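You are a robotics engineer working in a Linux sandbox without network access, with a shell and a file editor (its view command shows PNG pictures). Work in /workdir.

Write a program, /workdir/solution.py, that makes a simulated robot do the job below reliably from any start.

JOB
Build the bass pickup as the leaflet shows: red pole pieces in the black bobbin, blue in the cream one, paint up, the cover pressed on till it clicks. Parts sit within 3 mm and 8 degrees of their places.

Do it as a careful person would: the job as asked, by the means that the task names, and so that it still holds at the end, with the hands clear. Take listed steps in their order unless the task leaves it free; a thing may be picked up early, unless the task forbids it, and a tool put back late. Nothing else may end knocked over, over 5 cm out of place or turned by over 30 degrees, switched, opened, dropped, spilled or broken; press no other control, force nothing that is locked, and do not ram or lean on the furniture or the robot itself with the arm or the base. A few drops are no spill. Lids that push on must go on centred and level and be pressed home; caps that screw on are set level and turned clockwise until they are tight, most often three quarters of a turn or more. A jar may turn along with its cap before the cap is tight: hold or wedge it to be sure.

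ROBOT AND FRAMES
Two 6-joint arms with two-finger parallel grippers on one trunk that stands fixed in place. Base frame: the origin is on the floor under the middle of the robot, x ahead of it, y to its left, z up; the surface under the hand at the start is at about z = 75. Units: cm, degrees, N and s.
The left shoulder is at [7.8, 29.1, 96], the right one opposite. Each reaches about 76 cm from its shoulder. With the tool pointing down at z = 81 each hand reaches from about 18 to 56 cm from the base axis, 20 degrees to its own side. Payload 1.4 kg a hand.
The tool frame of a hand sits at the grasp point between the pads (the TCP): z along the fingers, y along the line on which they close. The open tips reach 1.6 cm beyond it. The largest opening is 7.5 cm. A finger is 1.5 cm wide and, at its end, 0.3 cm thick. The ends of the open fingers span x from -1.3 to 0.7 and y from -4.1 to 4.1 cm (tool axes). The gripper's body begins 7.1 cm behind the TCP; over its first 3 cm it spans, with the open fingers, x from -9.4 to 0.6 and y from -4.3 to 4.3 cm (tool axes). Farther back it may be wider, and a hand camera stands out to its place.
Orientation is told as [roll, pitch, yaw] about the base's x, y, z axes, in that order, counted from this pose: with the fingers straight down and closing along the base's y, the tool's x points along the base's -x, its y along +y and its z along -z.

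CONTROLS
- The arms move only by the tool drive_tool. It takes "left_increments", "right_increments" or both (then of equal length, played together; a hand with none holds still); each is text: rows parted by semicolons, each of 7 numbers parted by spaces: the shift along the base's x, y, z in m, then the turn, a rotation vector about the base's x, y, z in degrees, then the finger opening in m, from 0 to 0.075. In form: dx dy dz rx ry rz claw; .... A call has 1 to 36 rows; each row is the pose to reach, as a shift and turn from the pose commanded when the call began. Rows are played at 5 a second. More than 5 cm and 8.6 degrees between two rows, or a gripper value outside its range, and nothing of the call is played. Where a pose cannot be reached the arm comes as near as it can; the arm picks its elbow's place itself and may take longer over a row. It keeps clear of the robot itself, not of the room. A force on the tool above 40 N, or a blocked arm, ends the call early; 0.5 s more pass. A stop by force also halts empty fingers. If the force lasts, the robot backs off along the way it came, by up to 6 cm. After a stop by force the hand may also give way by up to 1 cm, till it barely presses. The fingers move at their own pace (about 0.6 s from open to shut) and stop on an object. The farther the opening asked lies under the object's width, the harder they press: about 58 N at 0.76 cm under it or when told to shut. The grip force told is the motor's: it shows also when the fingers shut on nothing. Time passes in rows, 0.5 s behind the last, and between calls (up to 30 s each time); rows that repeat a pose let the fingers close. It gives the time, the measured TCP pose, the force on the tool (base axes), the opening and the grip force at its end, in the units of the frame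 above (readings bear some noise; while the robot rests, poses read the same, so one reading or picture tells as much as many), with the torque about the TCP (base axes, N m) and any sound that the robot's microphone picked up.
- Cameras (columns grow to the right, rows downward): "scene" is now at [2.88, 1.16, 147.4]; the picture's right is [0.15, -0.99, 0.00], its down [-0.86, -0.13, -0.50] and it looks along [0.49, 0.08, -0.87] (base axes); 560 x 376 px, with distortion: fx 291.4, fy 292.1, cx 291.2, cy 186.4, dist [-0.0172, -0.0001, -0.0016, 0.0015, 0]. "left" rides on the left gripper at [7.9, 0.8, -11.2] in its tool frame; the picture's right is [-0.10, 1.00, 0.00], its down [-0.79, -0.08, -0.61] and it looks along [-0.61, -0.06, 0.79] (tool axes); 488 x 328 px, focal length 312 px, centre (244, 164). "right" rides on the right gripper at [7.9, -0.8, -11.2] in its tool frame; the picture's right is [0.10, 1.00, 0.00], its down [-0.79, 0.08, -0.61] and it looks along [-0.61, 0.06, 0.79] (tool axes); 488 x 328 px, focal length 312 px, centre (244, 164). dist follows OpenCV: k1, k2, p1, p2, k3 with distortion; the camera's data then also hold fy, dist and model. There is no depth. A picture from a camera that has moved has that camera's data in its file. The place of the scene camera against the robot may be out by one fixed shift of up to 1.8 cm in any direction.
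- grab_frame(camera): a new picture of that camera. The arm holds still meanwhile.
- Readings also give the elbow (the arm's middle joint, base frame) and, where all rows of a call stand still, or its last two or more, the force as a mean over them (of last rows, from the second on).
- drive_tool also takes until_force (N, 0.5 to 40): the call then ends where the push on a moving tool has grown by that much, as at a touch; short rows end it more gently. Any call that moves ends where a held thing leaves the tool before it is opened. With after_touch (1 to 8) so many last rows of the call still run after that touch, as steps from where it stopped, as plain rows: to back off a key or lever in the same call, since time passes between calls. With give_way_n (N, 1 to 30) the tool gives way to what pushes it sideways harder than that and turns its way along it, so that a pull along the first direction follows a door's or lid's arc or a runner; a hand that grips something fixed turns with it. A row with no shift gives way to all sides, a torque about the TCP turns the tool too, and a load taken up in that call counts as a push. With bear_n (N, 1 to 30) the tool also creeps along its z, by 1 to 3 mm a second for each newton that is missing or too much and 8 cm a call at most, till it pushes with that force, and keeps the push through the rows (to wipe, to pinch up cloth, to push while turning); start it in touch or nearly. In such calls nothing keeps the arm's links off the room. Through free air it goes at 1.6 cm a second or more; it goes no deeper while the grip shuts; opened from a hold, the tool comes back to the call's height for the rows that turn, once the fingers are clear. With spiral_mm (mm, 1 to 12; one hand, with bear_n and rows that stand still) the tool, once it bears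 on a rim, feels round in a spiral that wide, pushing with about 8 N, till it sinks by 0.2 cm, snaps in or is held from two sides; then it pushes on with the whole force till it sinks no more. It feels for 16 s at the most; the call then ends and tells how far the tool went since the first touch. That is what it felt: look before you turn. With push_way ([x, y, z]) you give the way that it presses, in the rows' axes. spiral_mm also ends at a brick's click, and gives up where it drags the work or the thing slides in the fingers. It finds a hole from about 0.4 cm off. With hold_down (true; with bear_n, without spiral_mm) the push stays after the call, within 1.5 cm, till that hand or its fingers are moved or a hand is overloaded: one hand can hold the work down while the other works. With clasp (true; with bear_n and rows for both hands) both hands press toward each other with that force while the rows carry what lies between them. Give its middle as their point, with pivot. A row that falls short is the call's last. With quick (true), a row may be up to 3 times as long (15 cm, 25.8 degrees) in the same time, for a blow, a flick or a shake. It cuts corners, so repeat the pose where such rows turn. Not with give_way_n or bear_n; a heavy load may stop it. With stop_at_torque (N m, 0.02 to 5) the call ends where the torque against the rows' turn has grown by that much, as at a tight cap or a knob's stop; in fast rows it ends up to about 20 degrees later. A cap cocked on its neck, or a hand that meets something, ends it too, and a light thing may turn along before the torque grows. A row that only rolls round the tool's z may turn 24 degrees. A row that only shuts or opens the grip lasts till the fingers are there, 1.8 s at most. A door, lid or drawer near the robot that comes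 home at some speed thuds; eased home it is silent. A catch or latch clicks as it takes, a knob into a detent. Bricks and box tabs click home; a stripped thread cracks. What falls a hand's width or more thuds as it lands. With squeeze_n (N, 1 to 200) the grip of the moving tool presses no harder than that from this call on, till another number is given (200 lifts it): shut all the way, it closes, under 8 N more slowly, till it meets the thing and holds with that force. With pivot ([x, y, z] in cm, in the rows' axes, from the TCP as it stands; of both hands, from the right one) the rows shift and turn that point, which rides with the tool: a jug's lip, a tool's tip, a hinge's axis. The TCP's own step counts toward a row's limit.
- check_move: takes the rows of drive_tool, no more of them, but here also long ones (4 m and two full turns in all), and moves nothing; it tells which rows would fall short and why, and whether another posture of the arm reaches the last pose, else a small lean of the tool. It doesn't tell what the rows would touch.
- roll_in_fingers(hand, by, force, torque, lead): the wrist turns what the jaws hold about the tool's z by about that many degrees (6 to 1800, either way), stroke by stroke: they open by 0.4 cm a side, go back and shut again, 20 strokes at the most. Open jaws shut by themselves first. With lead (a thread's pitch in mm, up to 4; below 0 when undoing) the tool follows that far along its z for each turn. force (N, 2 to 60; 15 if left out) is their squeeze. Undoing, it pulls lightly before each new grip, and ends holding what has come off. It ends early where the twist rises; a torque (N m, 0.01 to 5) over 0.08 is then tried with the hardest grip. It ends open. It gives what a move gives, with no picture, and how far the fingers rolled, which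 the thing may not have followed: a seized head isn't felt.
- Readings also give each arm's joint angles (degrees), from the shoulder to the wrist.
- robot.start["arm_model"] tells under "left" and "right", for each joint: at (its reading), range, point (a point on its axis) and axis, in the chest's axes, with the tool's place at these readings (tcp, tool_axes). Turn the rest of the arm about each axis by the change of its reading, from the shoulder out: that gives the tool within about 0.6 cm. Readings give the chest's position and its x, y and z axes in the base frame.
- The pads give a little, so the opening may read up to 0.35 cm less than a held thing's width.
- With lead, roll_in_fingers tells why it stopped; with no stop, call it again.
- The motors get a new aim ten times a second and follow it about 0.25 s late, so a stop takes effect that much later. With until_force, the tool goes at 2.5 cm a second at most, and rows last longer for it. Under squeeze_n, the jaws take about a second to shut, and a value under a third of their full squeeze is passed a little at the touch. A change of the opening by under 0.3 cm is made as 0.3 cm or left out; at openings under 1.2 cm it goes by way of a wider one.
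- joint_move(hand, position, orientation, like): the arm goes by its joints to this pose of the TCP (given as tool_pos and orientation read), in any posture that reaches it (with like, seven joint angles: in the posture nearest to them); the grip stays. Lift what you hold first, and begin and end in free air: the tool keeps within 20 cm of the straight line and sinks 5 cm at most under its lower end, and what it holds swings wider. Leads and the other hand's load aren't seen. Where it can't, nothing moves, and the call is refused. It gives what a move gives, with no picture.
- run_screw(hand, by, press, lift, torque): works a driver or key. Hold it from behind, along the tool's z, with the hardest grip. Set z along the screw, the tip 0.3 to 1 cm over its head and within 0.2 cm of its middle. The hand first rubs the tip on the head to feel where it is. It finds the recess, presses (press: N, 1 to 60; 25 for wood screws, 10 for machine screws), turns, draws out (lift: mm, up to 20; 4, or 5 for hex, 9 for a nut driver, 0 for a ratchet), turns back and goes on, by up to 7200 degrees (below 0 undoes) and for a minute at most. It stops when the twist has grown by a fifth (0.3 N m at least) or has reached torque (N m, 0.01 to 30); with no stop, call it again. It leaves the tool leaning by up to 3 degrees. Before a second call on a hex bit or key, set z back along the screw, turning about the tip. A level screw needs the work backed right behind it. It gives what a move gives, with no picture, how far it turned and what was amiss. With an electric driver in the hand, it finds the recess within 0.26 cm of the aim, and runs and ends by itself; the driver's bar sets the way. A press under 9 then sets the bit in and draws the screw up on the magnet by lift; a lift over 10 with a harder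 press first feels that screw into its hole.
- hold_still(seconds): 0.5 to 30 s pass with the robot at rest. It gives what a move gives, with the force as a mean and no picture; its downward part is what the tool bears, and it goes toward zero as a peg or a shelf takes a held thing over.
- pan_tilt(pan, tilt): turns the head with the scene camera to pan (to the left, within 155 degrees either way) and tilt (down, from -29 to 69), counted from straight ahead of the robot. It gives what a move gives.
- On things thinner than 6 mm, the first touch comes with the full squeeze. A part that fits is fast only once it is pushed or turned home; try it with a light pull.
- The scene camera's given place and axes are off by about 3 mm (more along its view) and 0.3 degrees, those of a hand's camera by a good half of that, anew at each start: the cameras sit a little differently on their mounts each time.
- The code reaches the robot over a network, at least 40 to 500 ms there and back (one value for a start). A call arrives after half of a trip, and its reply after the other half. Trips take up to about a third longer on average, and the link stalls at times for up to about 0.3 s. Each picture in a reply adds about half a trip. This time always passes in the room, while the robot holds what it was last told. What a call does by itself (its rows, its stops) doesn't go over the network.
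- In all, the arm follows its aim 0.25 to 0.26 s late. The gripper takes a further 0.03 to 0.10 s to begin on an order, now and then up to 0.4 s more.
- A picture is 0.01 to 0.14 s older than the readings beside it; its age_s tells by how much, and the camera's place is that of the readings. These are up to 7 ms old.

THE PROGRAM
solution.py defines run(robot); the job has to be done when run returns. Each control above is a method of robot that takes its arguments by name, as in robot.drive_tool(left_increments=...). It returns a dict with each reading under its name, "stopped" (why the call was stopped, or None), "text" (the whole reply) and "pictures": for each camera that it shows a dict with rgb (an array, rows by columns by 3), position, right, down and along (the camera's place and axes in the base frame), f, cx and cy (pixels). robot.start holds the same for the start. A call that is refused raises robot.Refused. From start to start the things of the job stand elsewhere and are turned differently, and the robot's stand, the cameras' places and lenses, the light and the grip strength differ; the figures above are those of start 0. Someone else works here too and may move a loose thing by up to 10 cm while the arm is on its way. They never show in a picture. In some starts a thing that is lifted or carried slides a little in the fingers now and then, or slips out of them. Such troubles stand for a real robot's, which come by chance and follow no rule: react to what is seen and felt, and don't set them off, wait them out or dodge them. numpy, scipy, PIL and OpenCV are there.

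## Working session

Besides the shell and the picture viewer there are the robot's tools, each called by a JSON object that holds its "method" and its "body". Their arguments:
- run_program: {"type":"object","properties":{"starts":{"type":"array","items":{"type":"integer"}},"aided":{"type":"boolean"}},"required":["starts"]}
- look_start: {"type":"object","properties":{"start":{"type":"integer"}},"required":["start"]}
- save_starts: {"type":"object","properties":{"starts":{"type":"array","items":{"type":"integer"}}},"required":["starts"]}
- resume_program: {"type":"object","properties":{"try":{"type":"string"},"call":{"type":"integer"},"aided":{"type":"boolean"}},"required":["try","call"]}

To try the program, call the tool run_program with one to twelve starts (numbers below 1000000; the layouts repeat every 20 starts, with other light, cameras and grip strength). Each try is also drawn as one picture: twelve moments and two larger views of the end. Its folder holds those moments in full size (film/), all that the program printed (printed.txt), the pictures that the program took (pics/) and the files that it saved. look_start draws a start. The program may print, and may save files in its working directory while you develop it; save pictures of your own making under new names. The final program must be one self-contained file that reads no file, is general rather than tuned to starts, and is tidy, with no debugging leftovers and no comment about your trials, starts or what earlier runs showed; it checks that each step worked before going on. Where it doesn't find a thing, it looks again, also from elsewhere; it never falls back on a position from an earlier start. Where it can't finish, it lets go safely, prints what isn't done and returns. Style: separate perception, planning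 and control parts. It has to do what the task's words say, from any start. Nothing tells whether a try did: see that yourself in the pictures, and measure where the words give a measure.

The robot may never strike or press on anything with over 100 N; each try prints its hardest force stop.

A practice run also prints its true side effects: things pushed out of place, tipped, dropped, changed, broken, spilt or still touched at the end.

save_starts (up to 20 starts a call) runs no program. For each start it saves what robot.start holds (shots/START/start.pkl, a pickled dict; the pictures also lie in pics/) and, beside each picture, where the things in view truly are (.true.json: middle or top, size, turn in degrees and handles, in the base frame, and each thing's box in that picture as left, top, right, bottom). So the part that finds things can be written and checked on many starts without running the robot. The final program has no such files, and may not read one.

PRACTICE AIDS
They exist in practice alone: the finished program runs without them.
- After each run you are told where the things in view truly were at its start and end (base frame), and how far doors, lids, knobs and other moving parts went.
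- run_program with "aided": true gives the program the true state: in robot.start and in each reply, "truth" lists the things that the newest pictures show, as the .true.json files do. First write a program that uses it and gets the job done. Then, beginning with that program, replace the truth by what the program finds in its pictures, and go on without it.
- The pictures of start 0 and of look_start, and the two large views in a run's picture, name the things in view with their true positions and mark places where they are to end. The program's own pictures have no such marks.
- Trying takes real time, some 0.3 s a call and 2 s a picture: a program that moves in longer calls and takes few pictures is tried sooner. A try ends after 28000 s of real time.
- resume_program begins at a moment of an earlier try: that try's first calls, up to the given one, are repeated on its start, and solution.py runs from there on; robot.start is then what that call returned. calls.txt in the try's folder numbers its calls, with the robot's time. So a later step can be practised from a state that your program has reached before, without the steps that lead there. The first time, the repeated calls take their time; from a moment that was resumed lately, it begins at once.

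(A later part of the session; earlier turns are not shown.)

View /workdir/tmp/mos0.png

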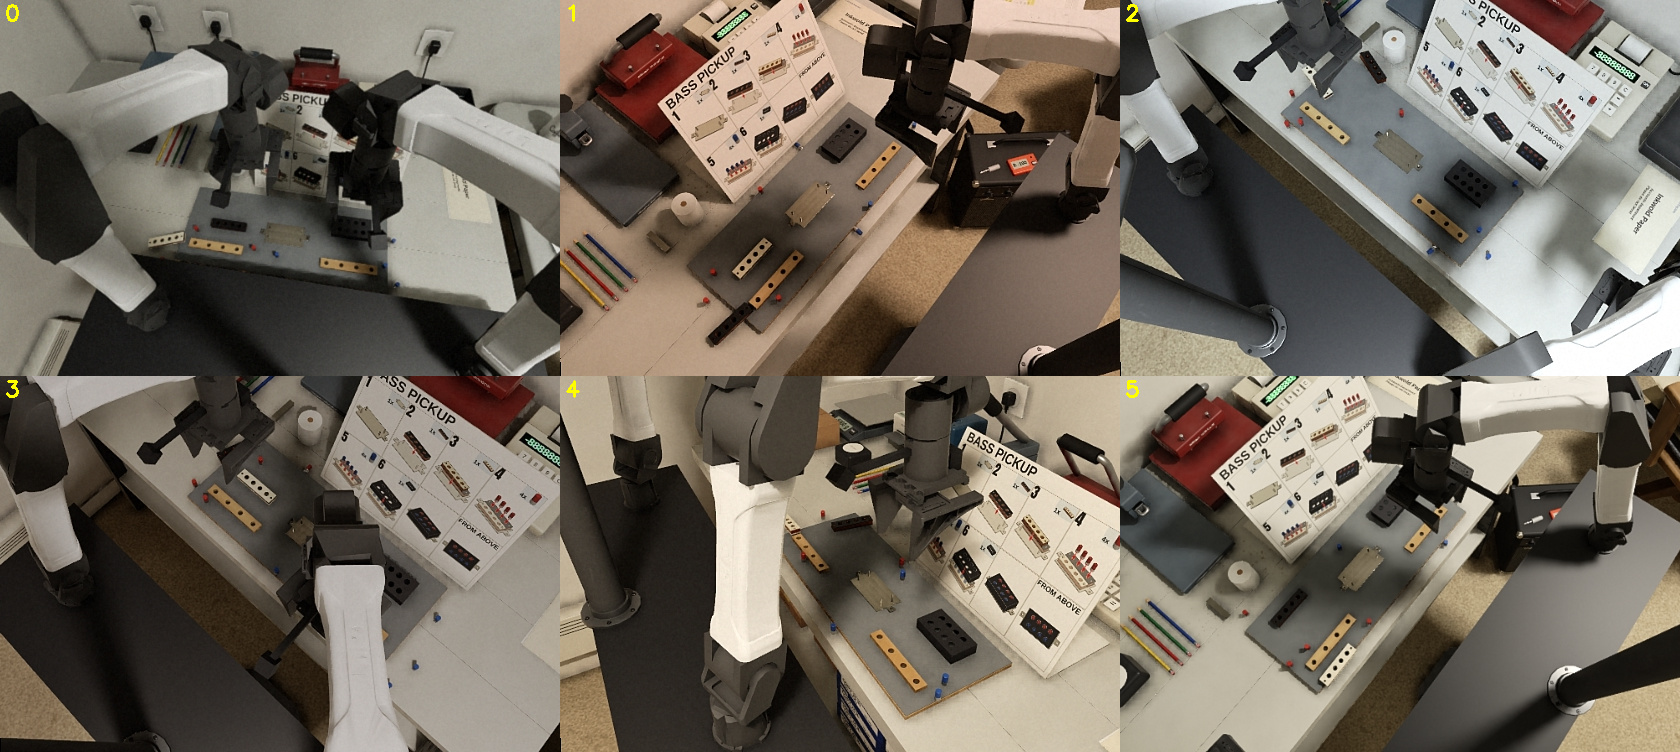

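View /workdir/tmp/mos1.png

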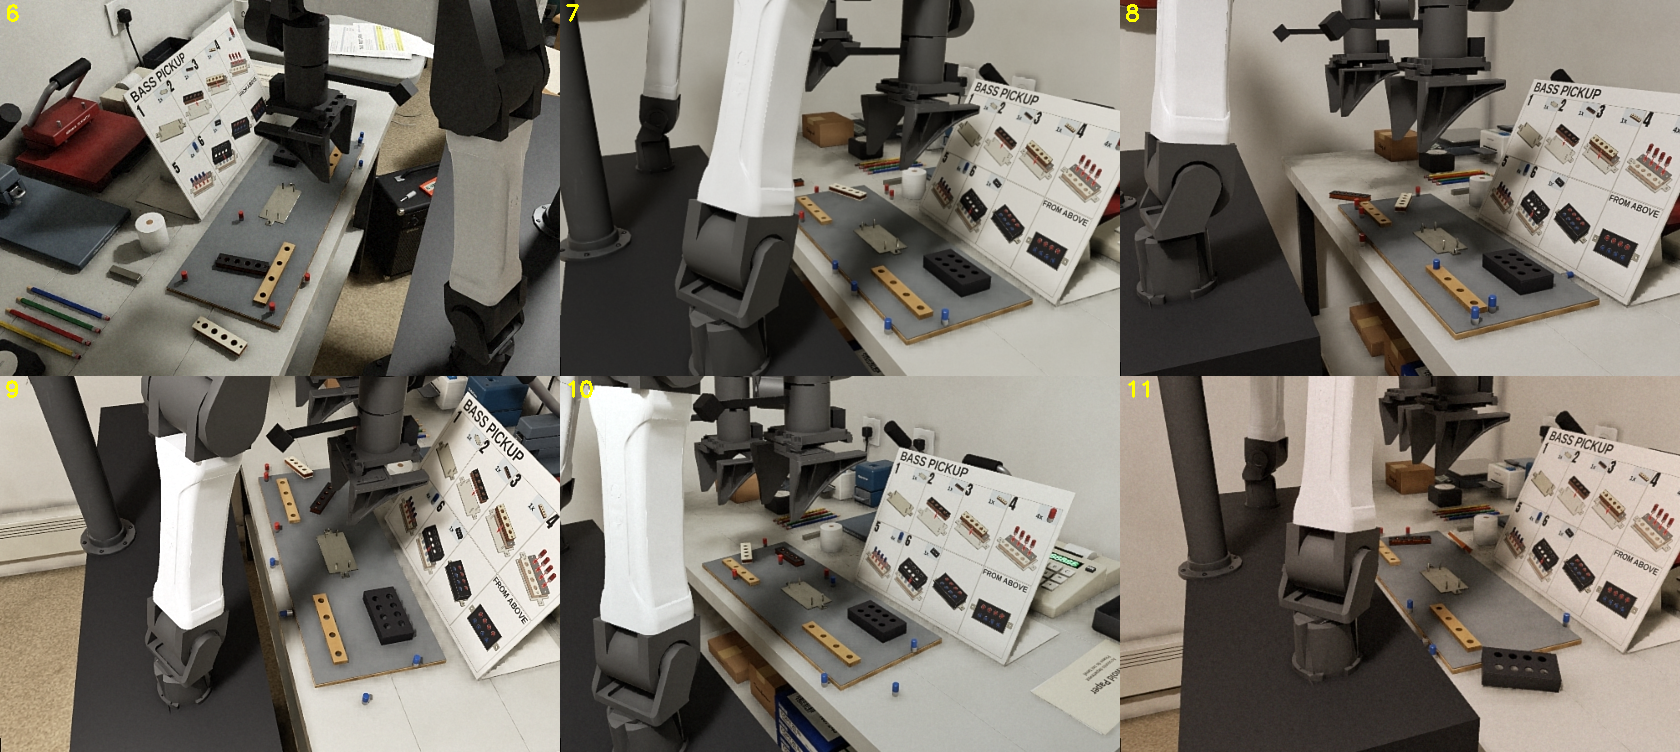

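View /workdir/tmp/mos2.png

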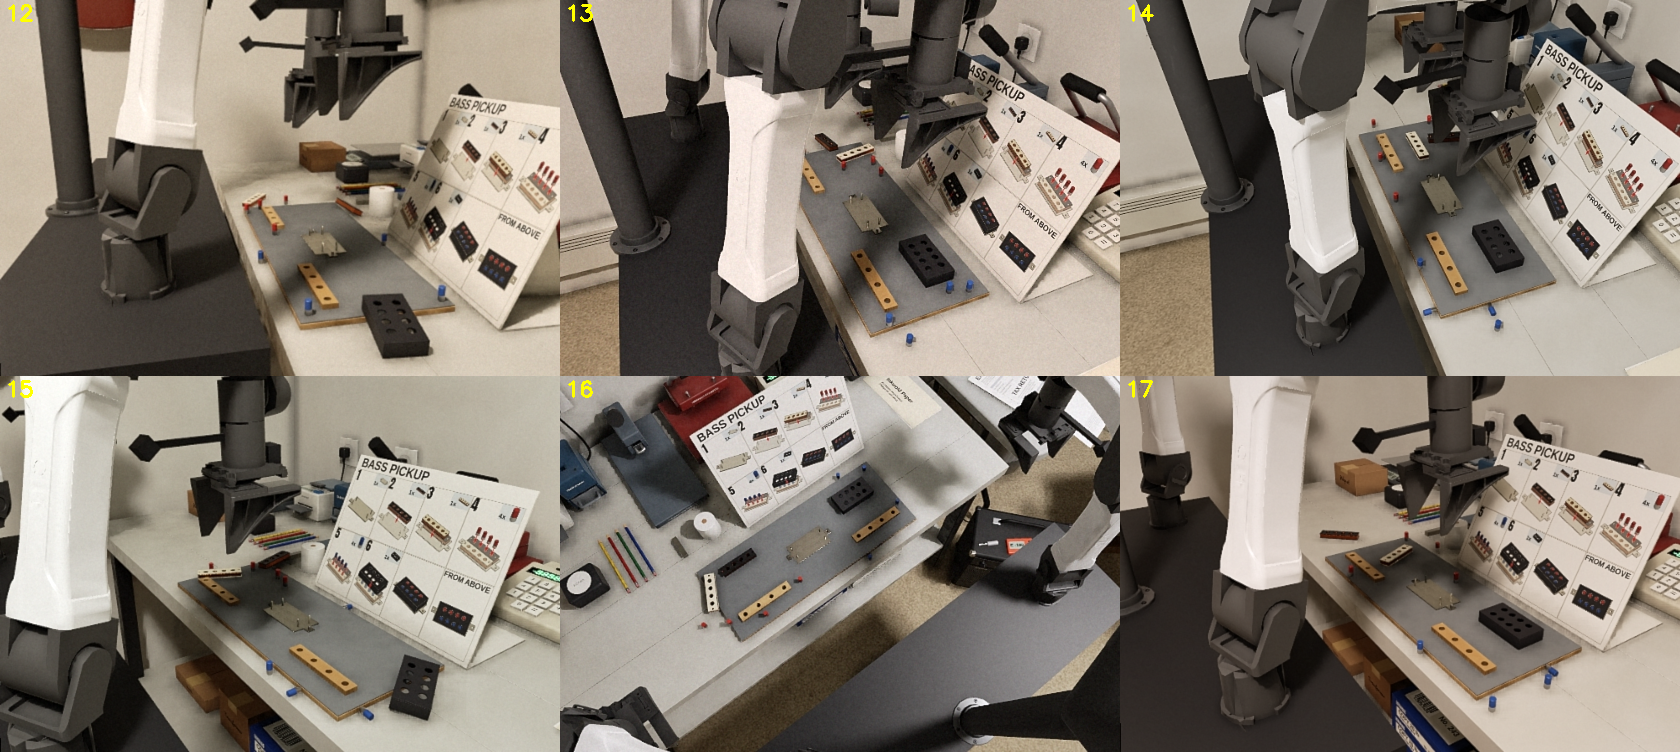

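```bash
cd /workdir; cat > solution.py <<'E'
import numpy as np, time, cv2, pickle
from scipy.spatial.transform import Rotation as Rot
R0=np.diag([-1.,1,-1])
def rpy2R(o): return Rot.from_euler('xyz',o,degrees=True).as_matrix()@R0
class Arm:
    def __init__(s,robot,h):
        s.r=robot;s.h=h;s.last=robot.start
        s.p=np.array(robot.start[h+'_tool_pos'],float);s.R=rpy2R(robot.start[h+'_orientation']);s.g=0.075
    def go(s,p,R,g=None,hold=1,**kw):
        if g is not None: s.g=g
        d=np.array(p)-s.p; rv=Rot.from_matrix(R@s.R.T).as_rotvec(degrees=True)
        n=int(max(1,np.ceil(np.linalg.norm(d)/3),np.ceil(np.linalg.norm(rv)/6)))
        rows=[list(d*k/n/100)+list(rv*k/n)+[s.g] for k in range(1,n+1)]
        rows+=[rows[-1]]*hold
        t=time.time()
        r=s.r.drive_tool(**{s.h+'_increments':';'.join(' '.join('%.5f'%x for x in row) for row in rows)},**kw)
        s.p=np.array(p,float);s.R=R;s.last=r
        print('cmd',np.round(p,2),'took',round(time.time()-t,2),list(r['pictures']));print(r['text'])
        return r
def run(robot):
    print(robot.start.keys())
    print([m for m in dir(robot) if not m.startswith('_')])
    L=Arm(robot,'left');Rr=Arm(robot,'right')
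    Rr.go([28,-30,100],rpy2R([0,0,0]))
    for p,o in [([40,10,102],[0,-20,0]),([45,3,100],[0,-25,0]),([46,-5,100],[0,-25,0]),([44,3,90],[0,0,0]),([44,3,83],[0,0,0]),([40,3,88],[0,30,0]),([48,-8,86],[0,0,0]),([48,19.5,90],[0,0,0]),([50,19.5,81],[0,0,0])]:
        r=L.go(p,rpy2R(o))
        if 'left' not in r['pictures']:
            t=time.time();r=robot.grab_frame(camera='left');print('grab',time.time()-t,r['text'])
    print(r.get('truth'))
E
```

```text
(no output)
```

{"method": "run_program", "body": {"starts": [10], "aided": true}}

```text
start 10: the program ran to its end; ended at 23 s after 19 calls; force stops 2, the hardest at 75 N; side effects: none; picture: runs/003_start10/film.png
truly, at the start (base frame, cm): wound bobbin middle [50.4, 19.5, 76.6], turned -90.0 degrees; pole piece middle [36.3, 17.5, 77.0], turned 175.0 degrees; pole piece middle [49.3, 28.8, 77.0], turned -75.0 degrees; pole piece middle [47.4, 18.2, 77.0], turned -148.0 degrees; pole piece middle [51.5, 6.5, 77.0], turned 56.0 degrees; wound bobbin middle [43.5, 26.9, 76.6], turned -115.0 degrees; pole piece middle [32.5, -20.6, 76.1], turned 45.0 degrees; pole piece middle [50.6, 2.9, 77.0], turned 107.0 degrees; pole piece middle [39.5, -28.4, 76.1], turned -104.0 degrees; pole piece middle [48.2, -22.9, 77.0], turned 30.0 degrees; pickup cover middle [48.2, -13.5, 77.0], turned -90.0 degrees; pickup baseplate middle [44.2, 3.0, 76.9], turned -90.0 degrees; pickup work board middle [44.2, 3.0, 75.9], turned -90.0 degrees; paper roll middle [62.5, 20.5, 77.8], turned 180.0 degrees; pickup leaflet middle [65.0, -14.5, 88.1], turned -89.0 degrees; staple strip middle [63.0, 29.0, 75.5], turned -90.0 degrees
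truly, at the end (base frame, cm): wound bobbin middle [50.4, 19.5, 76.6], turned -90.0 degrees; pole piece middle [36.3, 17.5, 77.0], turned 175.0 degrees; pole piece middle [49.3, 28.8, 77.0], turned -75.0 degrees; pole piece middle [47.4, 18.2, 77.0], turned -148.0 degrees; pole piece middle [51.5, 6.5, 77.0], turned 56.0 degrees; wound bobbin middle [43.5, 26.9, 76.6], turned -115.0 degrees; pole piece middle [32.5, -20.6, 76.1], turned 45.0 degrees; pole piece middle [50.6, 2.9, 77.0], turned 107.0 degrees; pole piece middle [39.5, -28.4, 76.1], turned -104.0 degrees; pole piece middle [48.2, -22.9, 77.0], turned 30.0 degrees; pickup cover middle [48.2, -13.5, 77.0], turned -90.0 degrees; pickup baseplate middle [44.2, 3.0, 76.9], turned -90.0 degrees; pickup work board middle [44.2, 3.0, 75.9], turned -90.0 degrees; pickup leaflet middle [65.0, -14.5, 88.1], turned -89.0 degrees; paper roll middle [62.5, 20.5, 77.8], turned 180.0 degrees; paper ream middle [55.8, 4.1, 42.2], turned -91.0 degrees
0.0, -80.0]
chest position: [-0.01, 0.01, 96.01]
chest axes: [[1.0, 0.0, 0.0001], [0.0, 1.0, 0.0001], [-0.0001, -0.0001, 1.0]]
stops so far: 2, the hardest at 75 N
stopped in row 5 (left hand): the force on the tool passed its limit at 75 N (the readings are from after the stop); the commanded pose is now the measured one
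grab 0.9994540214538574 taken
[{'name': 'wound bobbin', 'centre': [50.4, 19.5, 76.6], 'size': [9.2, 2.3, 1.2], 'yaw': -90.0, 'tilt': 0, 'foot_top_z': [76.0, 77.2]}, {'name': 'pole piece', 'centre': [36.3, 17.5, 77.0], 'size': [1.0, 1.0, 2.1], 'yaw': 175.0, 'tilt': 0, 'foot_top_z': [76.0, 78.1]}, {'name': 'pole piece', 'centre': [49.3, 28.8, 77.0], 'size': [1.0, 1.0, 2.1], 'yaw': -75.0, 'tilt': 0, 'foot_top_z': [76.0, 78.1]}, {'name': 'pole piece', 'centre': [47.4, 18.2, 77.0], 'size': [1.0, 1.0, 2.1], 'yaw': -148.0, 'tilt': 0, 'foot_top_z': [76.0, 78.1]}, {'name': 'pole piece', 'centre': [51.5, 6.5, 77.0], 'size': [1.0, 1.0, 2.1], 'yaw': 56.0, 'tilt': 0, 'foot_top_z': [76.0, 78.1]}, {'name': 'wound bobbin', 'centre': [43.5, 26.9, 76.6], 'size': [9.2, 2.3, 1.2], 'yaw': -115.0, 'tilt': 0, 'foot_top_z': [76.0, 77.2]}, {'name': 'pole piece', 'centre': [32.5, -20.6, 76.1], 'size': [1.0, 1.0, 2.1], 'yaw': 45.0, 'tilt': 0, 'foot_top_z': [75.0, 77.1]}, {'name': 'pole piece', 'centre': [50.6, 2.9, 77.0], 'size': [1.0, 1.0, 2.1], 'yaw': 107.0, 'tilt': 0, 'foot_top_z': [76.0, 78.1]}, {'name': 'pole piece', 'centre': [39.5, -28.4, 76.1], 'size': [1.0, 1.0, 2.1], 'yaw': -104.0, 'tilt': 0, 'foot_top_z': [75.0, 77.1]}, {'name': 'pole piece', 'centre': [48.2, -22.9, 77.0], 'size': [1.0, 1.0, 2.1], 'yaw': 30.0, 'tilt': 0, 'foot_top_z': [76.0, 78.1]}, {'name': 'pickup cover', 'centre': [48.2, -13.5, 77.0], 'size': [9.7, 5.2, 2.1], 'yaw': -90.0, 'tilt': 0, 'foot_top_z': [76.0, 78.1]}, {'name': 'pickup baseplate', 'centre': [44.2, 3.0, 76.9], 'size': [12.8, 5.4, 1.8], 'yaw': -90.0, 'tilt': 0, 'foot_top_z': [76.0, 77.8]}, {'name': 'pickup work board', 'centre': [44.2, 3.0, 75.9], 'size': [52.0, 21.0, 1.8], 'yaw': -90.0, 'tilt': 0, 'foot_top_z': [75.0, 76.8]}, {'name': 'pickup leaflet', 'centre':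 [65.0, -14.5, 88.1], 'size': [38.0, 15.7, 26.1], 'yaw': -89.0, 'tilt': 0, 'foot_top_z': [75.0, 101.1]}, {'name': 'paper roll', 'centre': [62.5, 20.5, 77.8], 'size': [5.2, 5.2, 5.7], 'yaw': 180.0, 'tilt': 0, 'foot_top_z': [75.0, 80.7]}, {'name': 'staple strip', 'centre': [63.0, 29.0, 75.5], 'size': [1.3, 6.0, 1.1], 'yaw': -90.0, 'tilt': 0, 'foot_top_z': [75.0, 76.1]}]
```

```bash
cd /workdir/runs/003_start10; ls . pics | head -60; cat calls.txt | cut -c1-200; grep -v -e right_ -e chest -e elbow printed.txt | cut -c1-260 | head -120
```

```text
.:
calls.txt
film
film.png
pics
printed.txt
solution.py

pics:
000_left.json
000_left.png
000_right.json
000_right.png
000_scene.json
000_scene.png
003_left.json
003_left.png
006_left.json
006_left.png
008_left.json
008_left.png
010_left.json
010_left.png
013_left.json
013_left.png
015_left.json
015_left.png
017_left.json
017_left.png
020_left.json
020_left.png
022_left.json
022_left.png
1 1.9 s drive_tool
2 3.8 s drive_tool
3 4.1 s grab_frame
4 6.0 s drive_tool
5 6.4 s grab_frame
6 7.9 s drive_tool
7 8.3 s grab_frame
8 10.5 s drive_tool
9 10.9 s grab_frame
10 12.7 s drive_tool
11 13.1 s grab_frame
12 14.7 s drive_tool
13 15.1 s grab_frame
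14 17.1 s drive_tool
15 17.5 s grab_frame
16 18.6 s drive_tool
17 18.9 s grab_frame
18 21.9 s drive_tool
19 22.2 s grab_frame
['Refused', 'start']
cmd [ 28 -30 100] took 1.18 []
time: 1.9
left_tool_pos: [31.48, 11.4, 97.28]
left_orientation: [-0.3, -0.4, -0.6]
left_wrist_force: [-1.0, 0.5, -1.5]
left_torque: [-0.01, 0.01, 0.01]
left_grip_width: 7.49
left_finger_force: 0.1
left_joint angles: [31.9, 17.1, 0.0, 86.4, 76.0, 89.9, 31.3]
right joints allow a turn about the tool's z of: [120.0, -120.0]
cmd [ 40  10 102] took 1.17 []
time: 3.8
left_tool_pos: [39.64, 9.92, 101.99]
left_orientation: [-0.5, -19.1, 0.4]
left_wrist_force: [-6.9, 4.6, -4.8]
left_torque: [-0.04, 0.1, 0.05]
left_grip_width: 7.49
left_finger_force: 0.1
left_joint angles: [31.7, 20.6, 0.0, 70.4, 72.3, 99.6, 30.6]
left joints allow a turn about the tool's z of: [150.0, -90.0]
grab 0.5313646793365479 taken
cmd [ 45   3 100] took 1.18 []
time: 6.0
left_tool_pos: [45.0, 2.82, 100.1]
left_orientation: [-0.7, -24.9, -0.3]
left_wrist_force: [-8.6, 7.4, -5.3]
left_torque: [-0.1, -0.01, -0.05]
left_grip_width: 7.49
left_finger_force: 0.0
left_joint angles: [36.9, 37.6, 0.0, 49.9, 71.6, 104.0, 33.9]
left joints allow a turn about the tool's z of: [160.0, -80.0]
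grab 0.7315897941589355 taken
cmd [ 46  -5 100] took 1.0 []
time: 7.9
left_tool_pos: [47.2, -3.07, 100.84]
left_orientation: [-5.1, -29.5, 1.4]
left_wrist_force: [-2.5, 2.7, -2.0]
left_torque: [-0.67, -0.65, -0.1]
left_grip_width: 7.49
left_finger_force: 0.2
left_joint angles: [40.7, 55.4, 0.0, 17.3, 81.3, 105.2, 37.2]
left hand out of reach, approached as far as the arm can: row 2 (row 2: joint 4 at its end (1 is at the shoulder); short by 1.0 cm and 0.0 degrees)
left joints allow a turn about the tool's z of: [0.0, -80.0]
grab 0.5454607009887695 taken
cmd [44  3 90] took 1.34 []
time: 10.5
left_tool_pos: [43.59, 6.66, 89.98]
left_orientation: [0.3, -0.6, 0.8]
left_wrist_force: [0.8, -0.7, 2.1]
left_torque: [0.05, -0.02, 0.06]
left_grip_width: 7.49
left_finger_force: 0.1
left_joint angles: [29.2, 51.6, 0.0, 48.3, 79.7, 90.5, 30.0]
left joints allow a turn about the tool's z of: [150.0, -90.0]
grab 0.5448346138000488 taken
cmd [44  3 83] took 1.32 []
time: 12.7
left_tool_pos: [43.37, 6.74, 83.23]
left_orientation: [0.4, -0.3, 0.5]
left_wrist_force: [-4.2, 0.9, 1.8]
left_torque: [0.06, 0.02, 0.01]
left_grip_width: 7.49
left_finger_force: 0.1
left_joint angles: [29.3, 52.7, 0.0, 61.9, 65.4, 90.5, 29.8]
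left joints allow a turn about the tool's z of: [150.0, -90.0]
grab 0.6172354221343994 taken
cmd [40  3 88] took 1.04 []
time: 14.7
left_tool_pos: [43.72, 5.61, 84.24]
left_orientation: [-2.2, 7.5, 0.0]
left_wrist_force: [-10.6, 5.2, -3.8]
left_torque: [-0.38, -0.96, 0.06]
left_grip_width: 7.49
left_finger_force: 0.1
left_joint angles: [28.2, 64.0, 0.0, 39.9, 81.6, 84.5, 28.1]
left hand out of reach, approached as far as the arm can: row 3 (row 3: joint 4 at its end (1 is at the shoulder); short by 0.9 cm and 5.0 degrees)
left joints allow a turn about the tool's z of: [10.0, -90.0]
grab 0.43651652336120605 taken
cmd [48 -8 86] took 1.23 []
time: 17.1
left_tool_pos: [48.42, -2.2, 83.72]
left_orientation: [-2.9, -11.7, 0.0]
left_wrist_force: [1.5, -0.7, -3.3]
left_torque: [-0.41, -0.37, -0.03]
left_grip_width: 7.49
left_finger_force: 0.1
left_joint angles: [35.9, 73.1, 0.0, 20.5, 75.2, 94.5, 35.2]
left hand out of reach, approached as far as the arm can: row 4 (row 4: the arm can't take that pose from this posture; short by 1.1 cm and 2.0 degrees)
left joints allow a turn about the tool's z of: [0.0, -80.0]
grab 0.4997551441192627 taken
cmd [48.  19.5 90. ] took 0.68 []
time: 18.6
left_tool_pos: [47.41, -1.46, 82.17]
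left_orientation: [-0.8, -8.9, -0.4]
left_wrist_force: [7.5, -4.2, -1.5]
left_torque: [0.02, 0.05, -0.01]
left_grip_width: 7.49
left_finger_force: 0.1
left_joint angles: [35.9, 73.5, 0.0, 23.3, 75.6, 94.5, 35.1]
left joints allow a turn about the tool's z of: [10.0, -80.0]
stops so far: 1, the hardest at 40 N
stopped in row 1 (left hand): the force on the tool passed its limit at 40 N (the readings are from after the stop); the commanded pose is now the measured one
grab 0.5433967113494873 taken
cmd [50.  19.5 81. ] took 4.1 []
time: 21.9
left_tool_pos: [46.04, -0.13, 75.47]
left_orientation: [1.9, -2.0, -0.3]
left_wrist_force: [-5.9, 3.3, 7.8]
left_torque: [0.31, -0.07, -0.05]
left_grip_width: 7.49
left_finger_force: 0.0
left_joint angles: [35.0, 85.9, 0.0, 13.8, 79.7, 92.7, 34.7]
left hand out of reach, approached as far as the arm can: row 4 (row 4: the arm can't take that pose from this posture; short by 1.2 cm and 0.0 degrees)
left joints allow a turn about the tool's z of: [0.0, -80.0]
stops so far: 2, the hardest at 75 N
stopped in row 5 (left hand): the force on the tool passed its limit at 75 N (the readings are from after the stop); the commanded pose is now the measured one
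grab 0.9994540214538574 taken
[{'name': 'wound bobbin', 'centre': [50.4, 19.5, 76.6], 'size': [9.2, 2.3, 1.2], 'yaw': -90.0, 'tilt': 0, 'foot_top_z': [76.0, 77.2]}, {'name': 'pole piece', 'centre': [36.3, 17.5, 77.0], 'size': [1.0, 1.0, 2.1], 'yaw': 175.0, 'tilt': 0, 'foot_top_z': [76.0, 7
```

View /workdir/runs/003_start10/film.png

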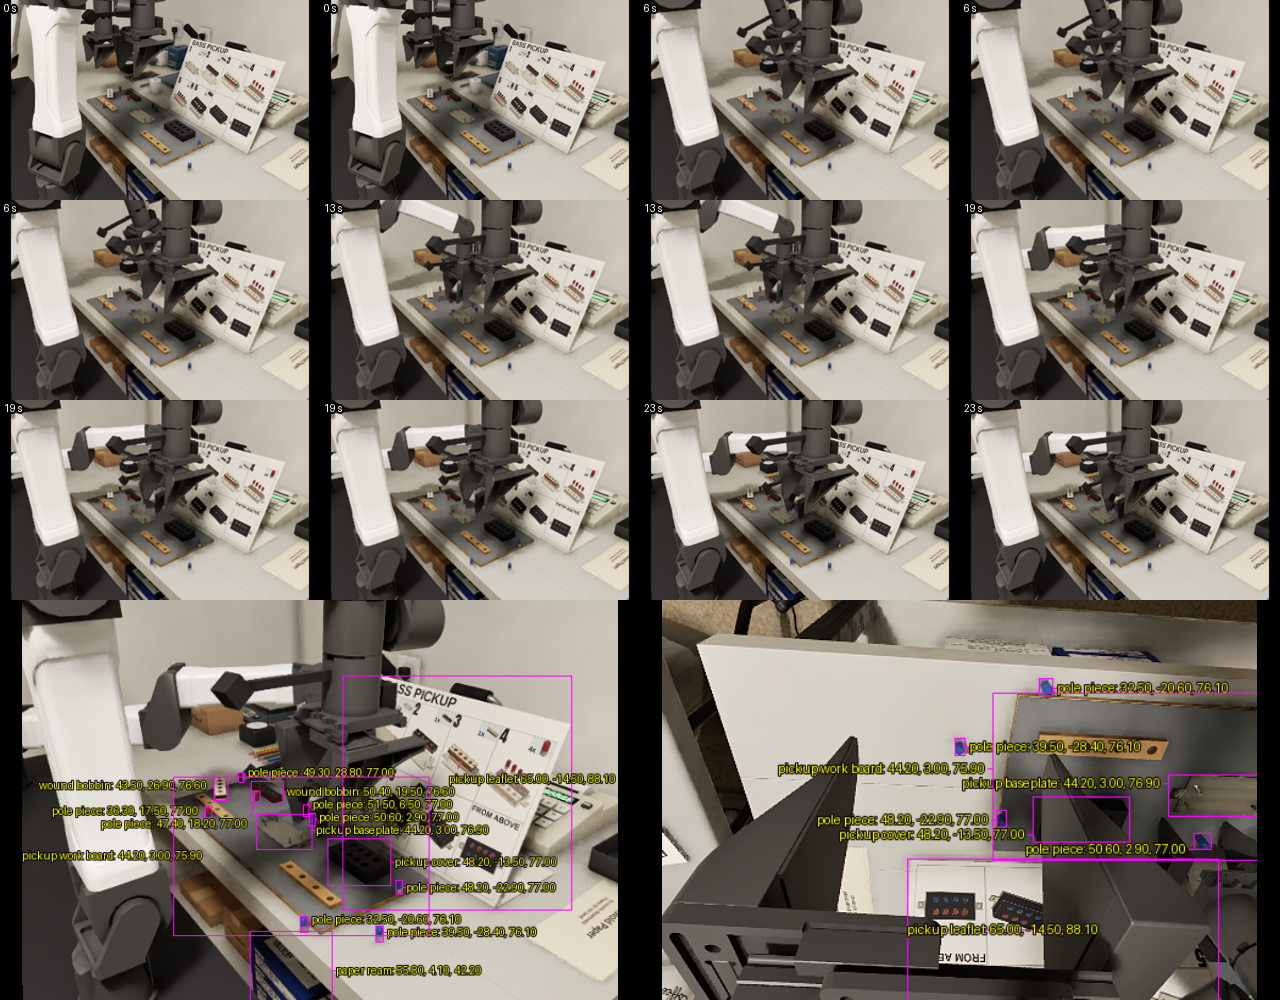

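```bash
cd /workdir; cat > tmp/tile.py <<'E'
import sys,cv2,numpy as np
# usage: tile.py out cols scale rot files...
out,cols,sc,rot=sys.argv[1],int(sys.argv[2]),float(sys.argv[3]),int(sys.argv[4])
ims=[]
for f in sys.argv[5:]:
    im=cv2.imread(f)
    if rot: im=im[::-1,::-1]
    im=cv2.resize(im,None,fx=sc,fy=sc,interpolation=cv2.INTER_CUBIC if sc>1 else cv2.INTER_AREA)
    cv2.putText(im,f.split('/')[-1][:-4],(3,14),0,0.5,(0,255,255),1)
    ims.append(im)
h=max(i.shape[0] for i in ims);w=max(i.shape[1] for i in ims)
ims=[cv2.copyMakeBorder(i,0,h-i.shape[0],0,w-i.shape[1],0) for i in ims]
while len(ims)%cols: ims.append(np.zeros_like(ims[0]))
cv2.imwrite(out,np.vstack([np.hstack(ims[k:k+cols]) for k in range(0,len(ims),cols)]))
E
P=runs/003_start10/pics; python3 tmp/tile.py tmp/a.png 2 1.8 1 $P/003_left.png $P/006_left.png $P/008_left.png $P/013_left.png
```

```text
(no output)
```

View /workdir/tmp/a.png

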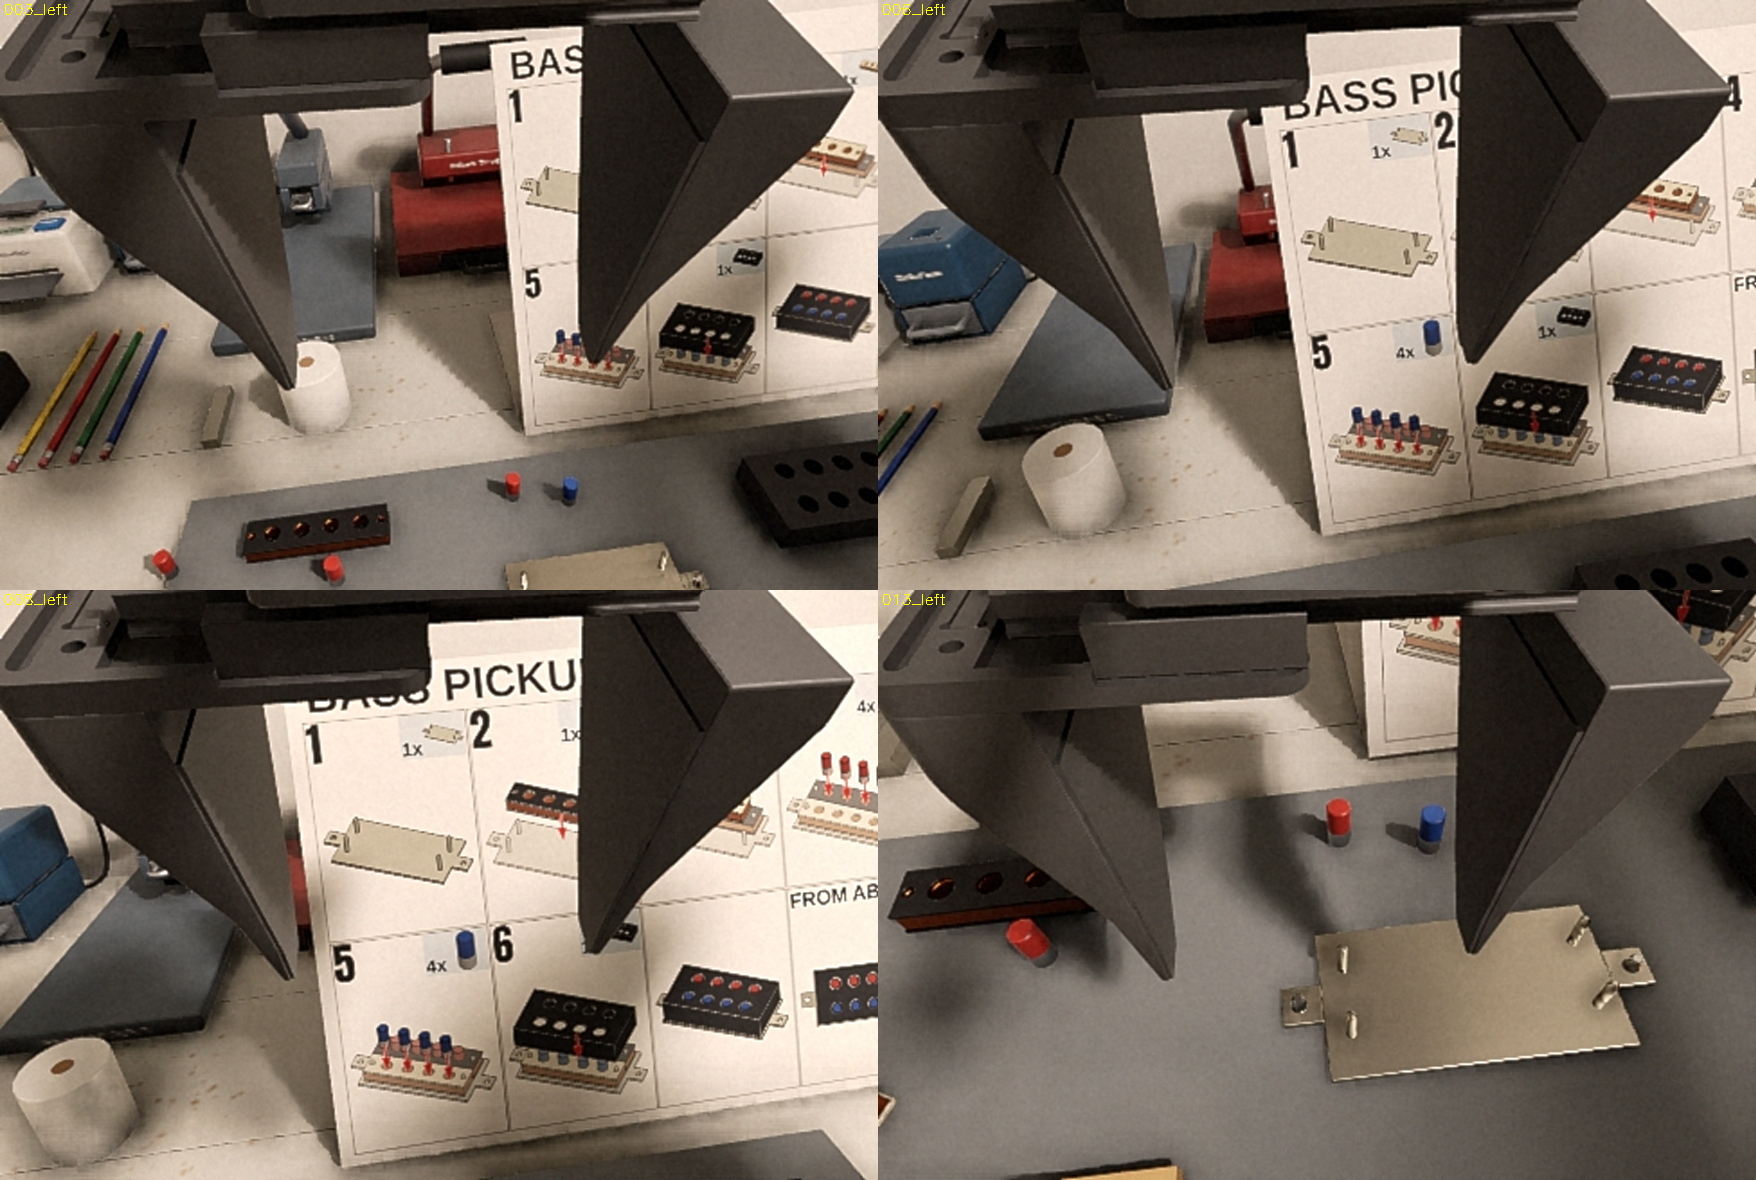

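```bash
cd /workdir; cat > tmp/kin.py <<'E'
import numpy as np, pickle
from scipy.spatial.transform import Rotation as Rot
R0=np.diag([-1.,1,-1])
def rpy2R(o): return Rot.from_euler('xyz',o,degrees=True).as_matrix()@R0
def R2rpy(R): return Rot.from_matrix(R@R0).as_euler('xyz',degrees=True)
def rv(v): return Rot.from_rotvec(v).as_matrix()
IDX=[0,1,3,4,5,6]
class Kin:
    def __init__(s,start,h):
        m=start['arm_model'][h]
        s.q0=np.radians(np.array(m['at'])[IDX]);s.lim=np.radians(np.array(m['range'])[IDX])
        s.pt=np.array(m['point'])[IDX]+[0,0,96.];s.ax=np.array(m['axis'])[IDX]
        s.ax/=np.linalg.norm(s.ax,axis=1)[:,None]
        s.p0=np.array(m['tcp'])+[0,0,96.];s.R0=Rot.from_matrix(np.array(m['tool_axes']).T).as_matrix()
    def fk(s,q,full=False):
        R=np.eye(3);t=np.zeros(3);P=[];A=[]
        for i in range(6):
            P.append(R@s.pt[i]+t);A.append(R@s.ax[i])
            Ri=rv(s.ax[i]*(q[i]-s.q0[i]));t=t+R@(s.pt[i]-Ri@s.pt[i]);R=R@Ri
        p=R@s.p0+t
        if full: return p,R@s.R0,np.array(P),np.array(A)
        return p,R@s.R0
    def jac(s,q):
        p,R,P,A=s.fk(q,True)
        return p,R,np.vstack([np.cross(A,p-P).T,A.T])
    def ik(s,p,R,q):
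        q=np.array(q,float)
        for it in range(60):
            pp,RR,J=s.jac(q)
            e=np.r_[p-pp,20*Rot.from_matrix(R@RR.T).as_rotvec()];J[3:]*=20
            if np.linalg.norm(e)<1e-4: return q,0.
            dq=np.linalg.solve(J.T@J+np.eye(6)*min(1.,0.5*np.linalg.norm(e)+1e-6),J.T@e)
            q=q+dq*min(1,0.3/np.abs(dq).max())
        return q,np.linalg.norm(e)
if __name__=='__main__':
    for st in (0,1,5):
      s=pickle.load(open(f'shots/{st}/start.pkl','rb'))
      for h in ('left','right'):
        k=Kin(s,h)
        p,R,P,A=k.fk(np.radians([0,0,90,90,90,0]),True)
        print(h,p.round(2),R2rpy(R).round(2));print(np.c_[P,A].round(3))
E
python3 tmp/kin.py
```

```text
left [ 28.1   30.   104.37] [-0.    0.   -0.01]
[[  6.     30.     91.91    0.      0.     -1.   ]
 [  7.999  30.002  96.      0.      1.      0.   ]
 [  8.005  29.996 122.4     0.      1.      0.   ]
 [ 32.506  29.994 128.398   0.      1.      0.   ]
 [ 36.447  29.997 120.997   1.     -0.     -0.   ]
 [ 32.505  30.002 117.468   0.      0.      1.   ]]
right [ 28.1  -30.01 104.37] [-0.    0.01  0.  ]
[[  6.    -30.     91.91    0.      0.      1.   ]
 [  8.002 -30.002  96.      0.      1.      0.   ]
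 [  8.002 -29.992 122.395   0.      1.     -0.   ]
 [ 32.507 -29.999 128.4     0.      1.     -0.   ]
 [ 36.449 -29.996 121.     -1.      0.      0.   ]
 [ 32.506 -30.001 117.469  -0.     -0.     -1.   ]]
left [ 28.1   30.   104.37] [0. 0. 0.]
[[  6.     30.     91.91    0.      0.     -1.   ]
 [  7.998  29.999  96.     -0.      1.      0.   ]
 [  8.     30.002 122.395  -0.      1.     -0.   ]
 [ 32.502  29.996 128.402  -0.      1.     -0.   ]
 [ 36.446  30.003 120.993   1.      0.     -0.   ]
 [ 32.502  29.999 117.472   0.     -0.      1.   ]]
right [ 28.1  -30.   104.37] [ 0. -0.  0.]
[[  6.    -30.     91.91    0.      0.      1.   ]
 [  7.999 -29.992  96.      0.      1.      0.   ]
 [  8.    -29.996 122.399   0.      1.      0.   ]
 [ 32.499 -29.997 128.404   0.      1.     -0.   ]
 [ 36.448 -29.999 121.002  -1.      0.     -0.   ]
 [ 32.506 -29.998 117.474   0.      0.     -1.   ]]
left [ 28.1   30.   104.37] [ 0. -0.  0.]
[[  6.     30.     91.91    0.      0.     -1.   ]
 [  8.     29.999  96.     -0.      1.      0.   ]
 [  7.996  30.    122.403  -0.      1.      0.   ]
 [ 32.503  29.999 128.401  -0.      1.      0.   ]
 [ 36.453  30.001 121.005   1.      0.      0.   ]
 [ 32.497  30.002 117.471  -0.      0.      1.   ]]
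right [ 28.09 -29.99 104.37] [ 0.    0.   -0.01]
[[  6.    -30.     91.91    0.      0.      1.   ]
 [  7.994 -29.997  96.      0.      1.      0.   ]
 [  8.002 -29.999 122.408   0.      1.     -0.   ]
 [ 32.494 -30.002 128.395   0.      1.     -0.   ]
 [ 36.453 -30.005 121.002  -1.      0.      0.   ]
 [ 32.494 -30.001 117.475  -0.      0.     -1.   ]]
```

```bash
cd /workdir; mkdir -p dev; cat > dev/xlib.py <<'E'
import numpy as np, time, cv2, pickle
from scipy.spatial.transform import Rotation as Rot
R0=np.diag([-1.,1,-1])
def rpy2R(o): return Rot.from_euler('xyz',o,degrees=True).as_matrix()@R0
def R2rpy(R): return Rot.from_matrix(R@R0).as_euler('xyz',degrees=True)
def rv(v): return Rot.from_rotvec(v).as_matrix()
IDX=[0,1,3,4,5,6]
class Kin:
    def __init__(s,start,h):
        m=start['arm_model'][h]
        s.q0=np.radians(np.array(m['at'])[IDX]);s.lim=np.radians(np.array(m['range'])[IDX])
        s.pt=np.array(m['point'])[IDX]+[0,0,96.];s.ax=np.array(m['axis'])[IDX]
        s.ax/=np.linalg.norm(s.ax,axis=1)[:,None]
        s.p0=np.array(m['tcp'])+[0,0,96.];s.R0=Rot.from_matrix(np.array(m['tool_axes']).T).as_matrix()
    def fk(s,q,full=False):
        R=np.eye(3);t=np.zeros(3);P=[];A=[]
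        for i in range(6):
            P.append(R@s.pt[i]+t);A.append(R@s.ax[i])
            Ri=rv(s.ax[i]*(q[i]-s.q0[i]));t=t+R@(s.pt[i]-Ri@s.pt[i]);R=R@Ri
        p=R@s.p0+t
        if full: return p,R@s.R0,np.array(P),np.array(A)
        return p,R@s.R0
    def jac(s,q):
        p,R,P,A=s.fk(q,True)
        return p,R,np.vstack([np.cross(A,p-P).T,A.T])
    def ik(s,p,R,q):
        q=np.array(q,float)
        for it in range(60):
            pp,RR,J=s.jac(q)
            e=np.r_[p-pp,20*Rot.from_matrix(R@RR.T).as_rotvec()];J[3:]*=20
            if np.linalg.norm(e)<1e-4: return q,0.
            dq=np.linalg.solve(J.T@J+np.eye(6)*min(1.,0.5*np.linalg.norm(e)+1e-6),J.T@e)
            q=q+dq*min(1,0.3/np.abs(dq).max())
        return q,np.linalg.norm(e)
LOG=[]
def strip(r):
    r=dict(r);r['pictures']={c:{k:v for k,v in p.items()} for c,p in r['pictures'].items()}
    return r
class Arm:
    def __init__(s,robot,h):
        s.r=robot;s.h=h;s.last=robot.start;s.k=Kin(robot.start,h)
        s.p=np.array(robot.start[h+'_tool_pos'],float);s.R=rpy2R(robot.start[h+'_orientation']);s.g=0.075
        s.q=s.k.ik(s.p,s.R,s.k.q0)[0]
    def play(s,poses,tag='',**kw):
        rows=[list((p-s.p)/100)+list(Rot.from_matrix(R@s.R.T).as_rotvec(degrees=True))+[s.g] for p,R in poses]
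        r=s.r.drive_tool(**{s.h+'_increments':';'.join(' '.join('%.6f'%x for x in row) for row in rows)},**kw)
        s.p,s.R=poses[-1];s.last=r
        ex=[l for l in r['text'].split('\n') if not l.startswith(('time','left_','right_','chest','left joints','right joints'))]
        if ex: print(tag,ex)
        if 'commanded pose is now' in r['text']:
            s.p=np.array(r[s.h+'_tool_pos'],float);s.R=rpy2R(r[s.h+'_orientation'])
        s.q=s.k.ik(s.p,s.R,s.q)[0]
        LOG.append(dict(kind='move',h=s.h,tag=tag,q=s.q.copy(),p=s.p,R=s.R,g=s.g,r=strip(r)))
        return r
    def go(s,p,R,g=None,hold=1,step=3,**kw):
        if g is not None: s.g=g
        p=np.array(p,float)
        q,e=s.k.ik(p,R,s.q)
        assert e<1e-3 and (q>s.k.lim[:,0]).all() and (q<s.k.lim[:,1]).all(),(p,np.degrees(q),e)
        d=p-s.p; w=Rot.from_matrix(R@s.R.T).as_rotvec()
        n=int(max(1,np.ceil(np.linalg.norm(d)/step),np.ceil(np.degrees(np.linalg.norm(w))/6)))
        poses=[(s.p+d*k/n,rv(w*k/n)@s.R) for k in range(1,n+1)]
        return s.play(poses+[poses[-1]]*hold,**kw)
    def goq(s,q,hold=0,**kw):
        return s.play([s.k.fk(q)]*(1+hold),**kw)
    def pic(s,tag='',cam=None):
        r=s.r.grab_frame(camera=cam or s.h)
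        LOG.append(dict(kind='pic',h=s.h,tag=tag,q=s.q.copy(),p=s.p,R=s.R,g=s.g,r=strip(r)))
        return r
def save(robot):
    pickle.dump((strip(robot.start),LOG),open('log.pkl','wb'))
E
cat > dev/x1.py <<'E'
def run(robot):
  try:
    L=Arm(robot,'left');Rr=Arm(robot,'right')
    Rr.go([28,-32,100],rpy2R([0,0,0]))
    L.go([42,5,84],rpy2R([0,-5,-20]),g=0.03,hold=3)
    r=L.pic('first');print(r.keys(),r['text'])
    q0=L.q.copy()
    for j,st in enumerate([0.12,0.12,0.12,0.3,0.3,0.3]):
        for k in [1,2,3,4,5,6,7,8,7,6,5,4,3,2,1,0,-1,-2,-3,-4,-3,-2,-1,0]:
            q=q0.copy();q[j]+=np.radians(st*k)
            L.goq(q,tag=f'j{j}');L.pic(f'j{j}')
  finally: save(robot)
E
cat dev/xlib.py dev/x1.py > solution.py
```

```text
(no output)
```

{"method": "run_program", "body": {"starts": [10]}}

```text
start 10: the program ran to its end; ended at 239 s after 291 calls; force stops 0; side effects: none; picture: runs/004_start10/film.png
truly, at the start (base frame, cm): wound bobbin middle [50.4, 19.5, 76.6], turned -90.0 degrees; pole piece middle [36.3, 17.5, 77.0], turned 175.0 degrees; pole piece middle [49.3, 28.8, 77.0], turned -75.0 degrees; pole piece middle [47.4, 18.2, 77.0], turned -148.0 degrees; pole piece middle [51.5, 6.5, 77.0], turned 56.0 degrees; wound bobbin middle [43.5, 26.9, 76.6], turned -115.0 degrees; pole piece middle [32.5, -20.6, 76.1], turned 45.0 degrees; pole piece middle [50.6, 2.9, 77.0], turned 107.0 degrees; pole piece middle [39.5, -28.4, 76.1], turned -104.0 degrees; pole piece middle [48.2, -22.9, 77.0], turned 30.0 degrees; pickup cover middle [48.2, -13.5, 77.0], turned -90.0 degrees; pickup baseplate middle [44.2, 3.0, 76.9], turned -90.0 degrees; pickup work board middle [44.2, 3.0, 75.9], turned -90.0 degrees; paper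 roll middle [62.5, 20.5, 77.8], turned 180.0 degrees; pickup leaflet middle [65.0, -14.5, 88.1], turned -89.0 degrees; staple strip middle [63.0, 29.0, 75.5], turned -90.0 degrees
truly, at the end (base frame, cm): wound bobbin middle [50.4, 19.5, 76.6], turned -90.0 degrees; pole piece middle [36.3, 17.5, 77.0], turned 175.0 degrees; pole piece middle [49.3, 28.8, 77.0], turned -75.0 degrees; pole piece middle [47.4, 18.2, 77.0], turned -148.0 degrees; pole piece middle [51.5, 6.5, 77.0], turned 56.0 degrees; wound bobbin middle [43.5, 26.9, 76.6], turned -115.0 degrees; pole piece middle [32.5, -20.6, 76.1], turned 45.0 degrees; pole piece middle [50.6, 2.9, 77.0], turned 107.0 degrees; pole piece middle [39.5, -28.4, 76.1], turned -104.0 degrees; pole piece middle [48.2, -22.9, 77.0], turned 30.0 degrees; pickup cover middle [48.2, -13.5, 77.0], turned -90.0 degrees; pickup baseplate middle [44.2, 3.0, 76.9], turned -90.0 degrees; pickup work board middle [44.2, 3.0, 75.9], turned -90.0 degrees; paper roll middle [62.5, 20.5, 77.8], turned 180.0 degrees; pickup leaflet middle [65.0, -14.5, 88.1], turned -89.0 degrees; paper ream middle [55.8, 4.1, 42.2], turned -91.0 degrees
dict_keys(['stopped', 'text', 'taken', 'pictures']) taken
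```

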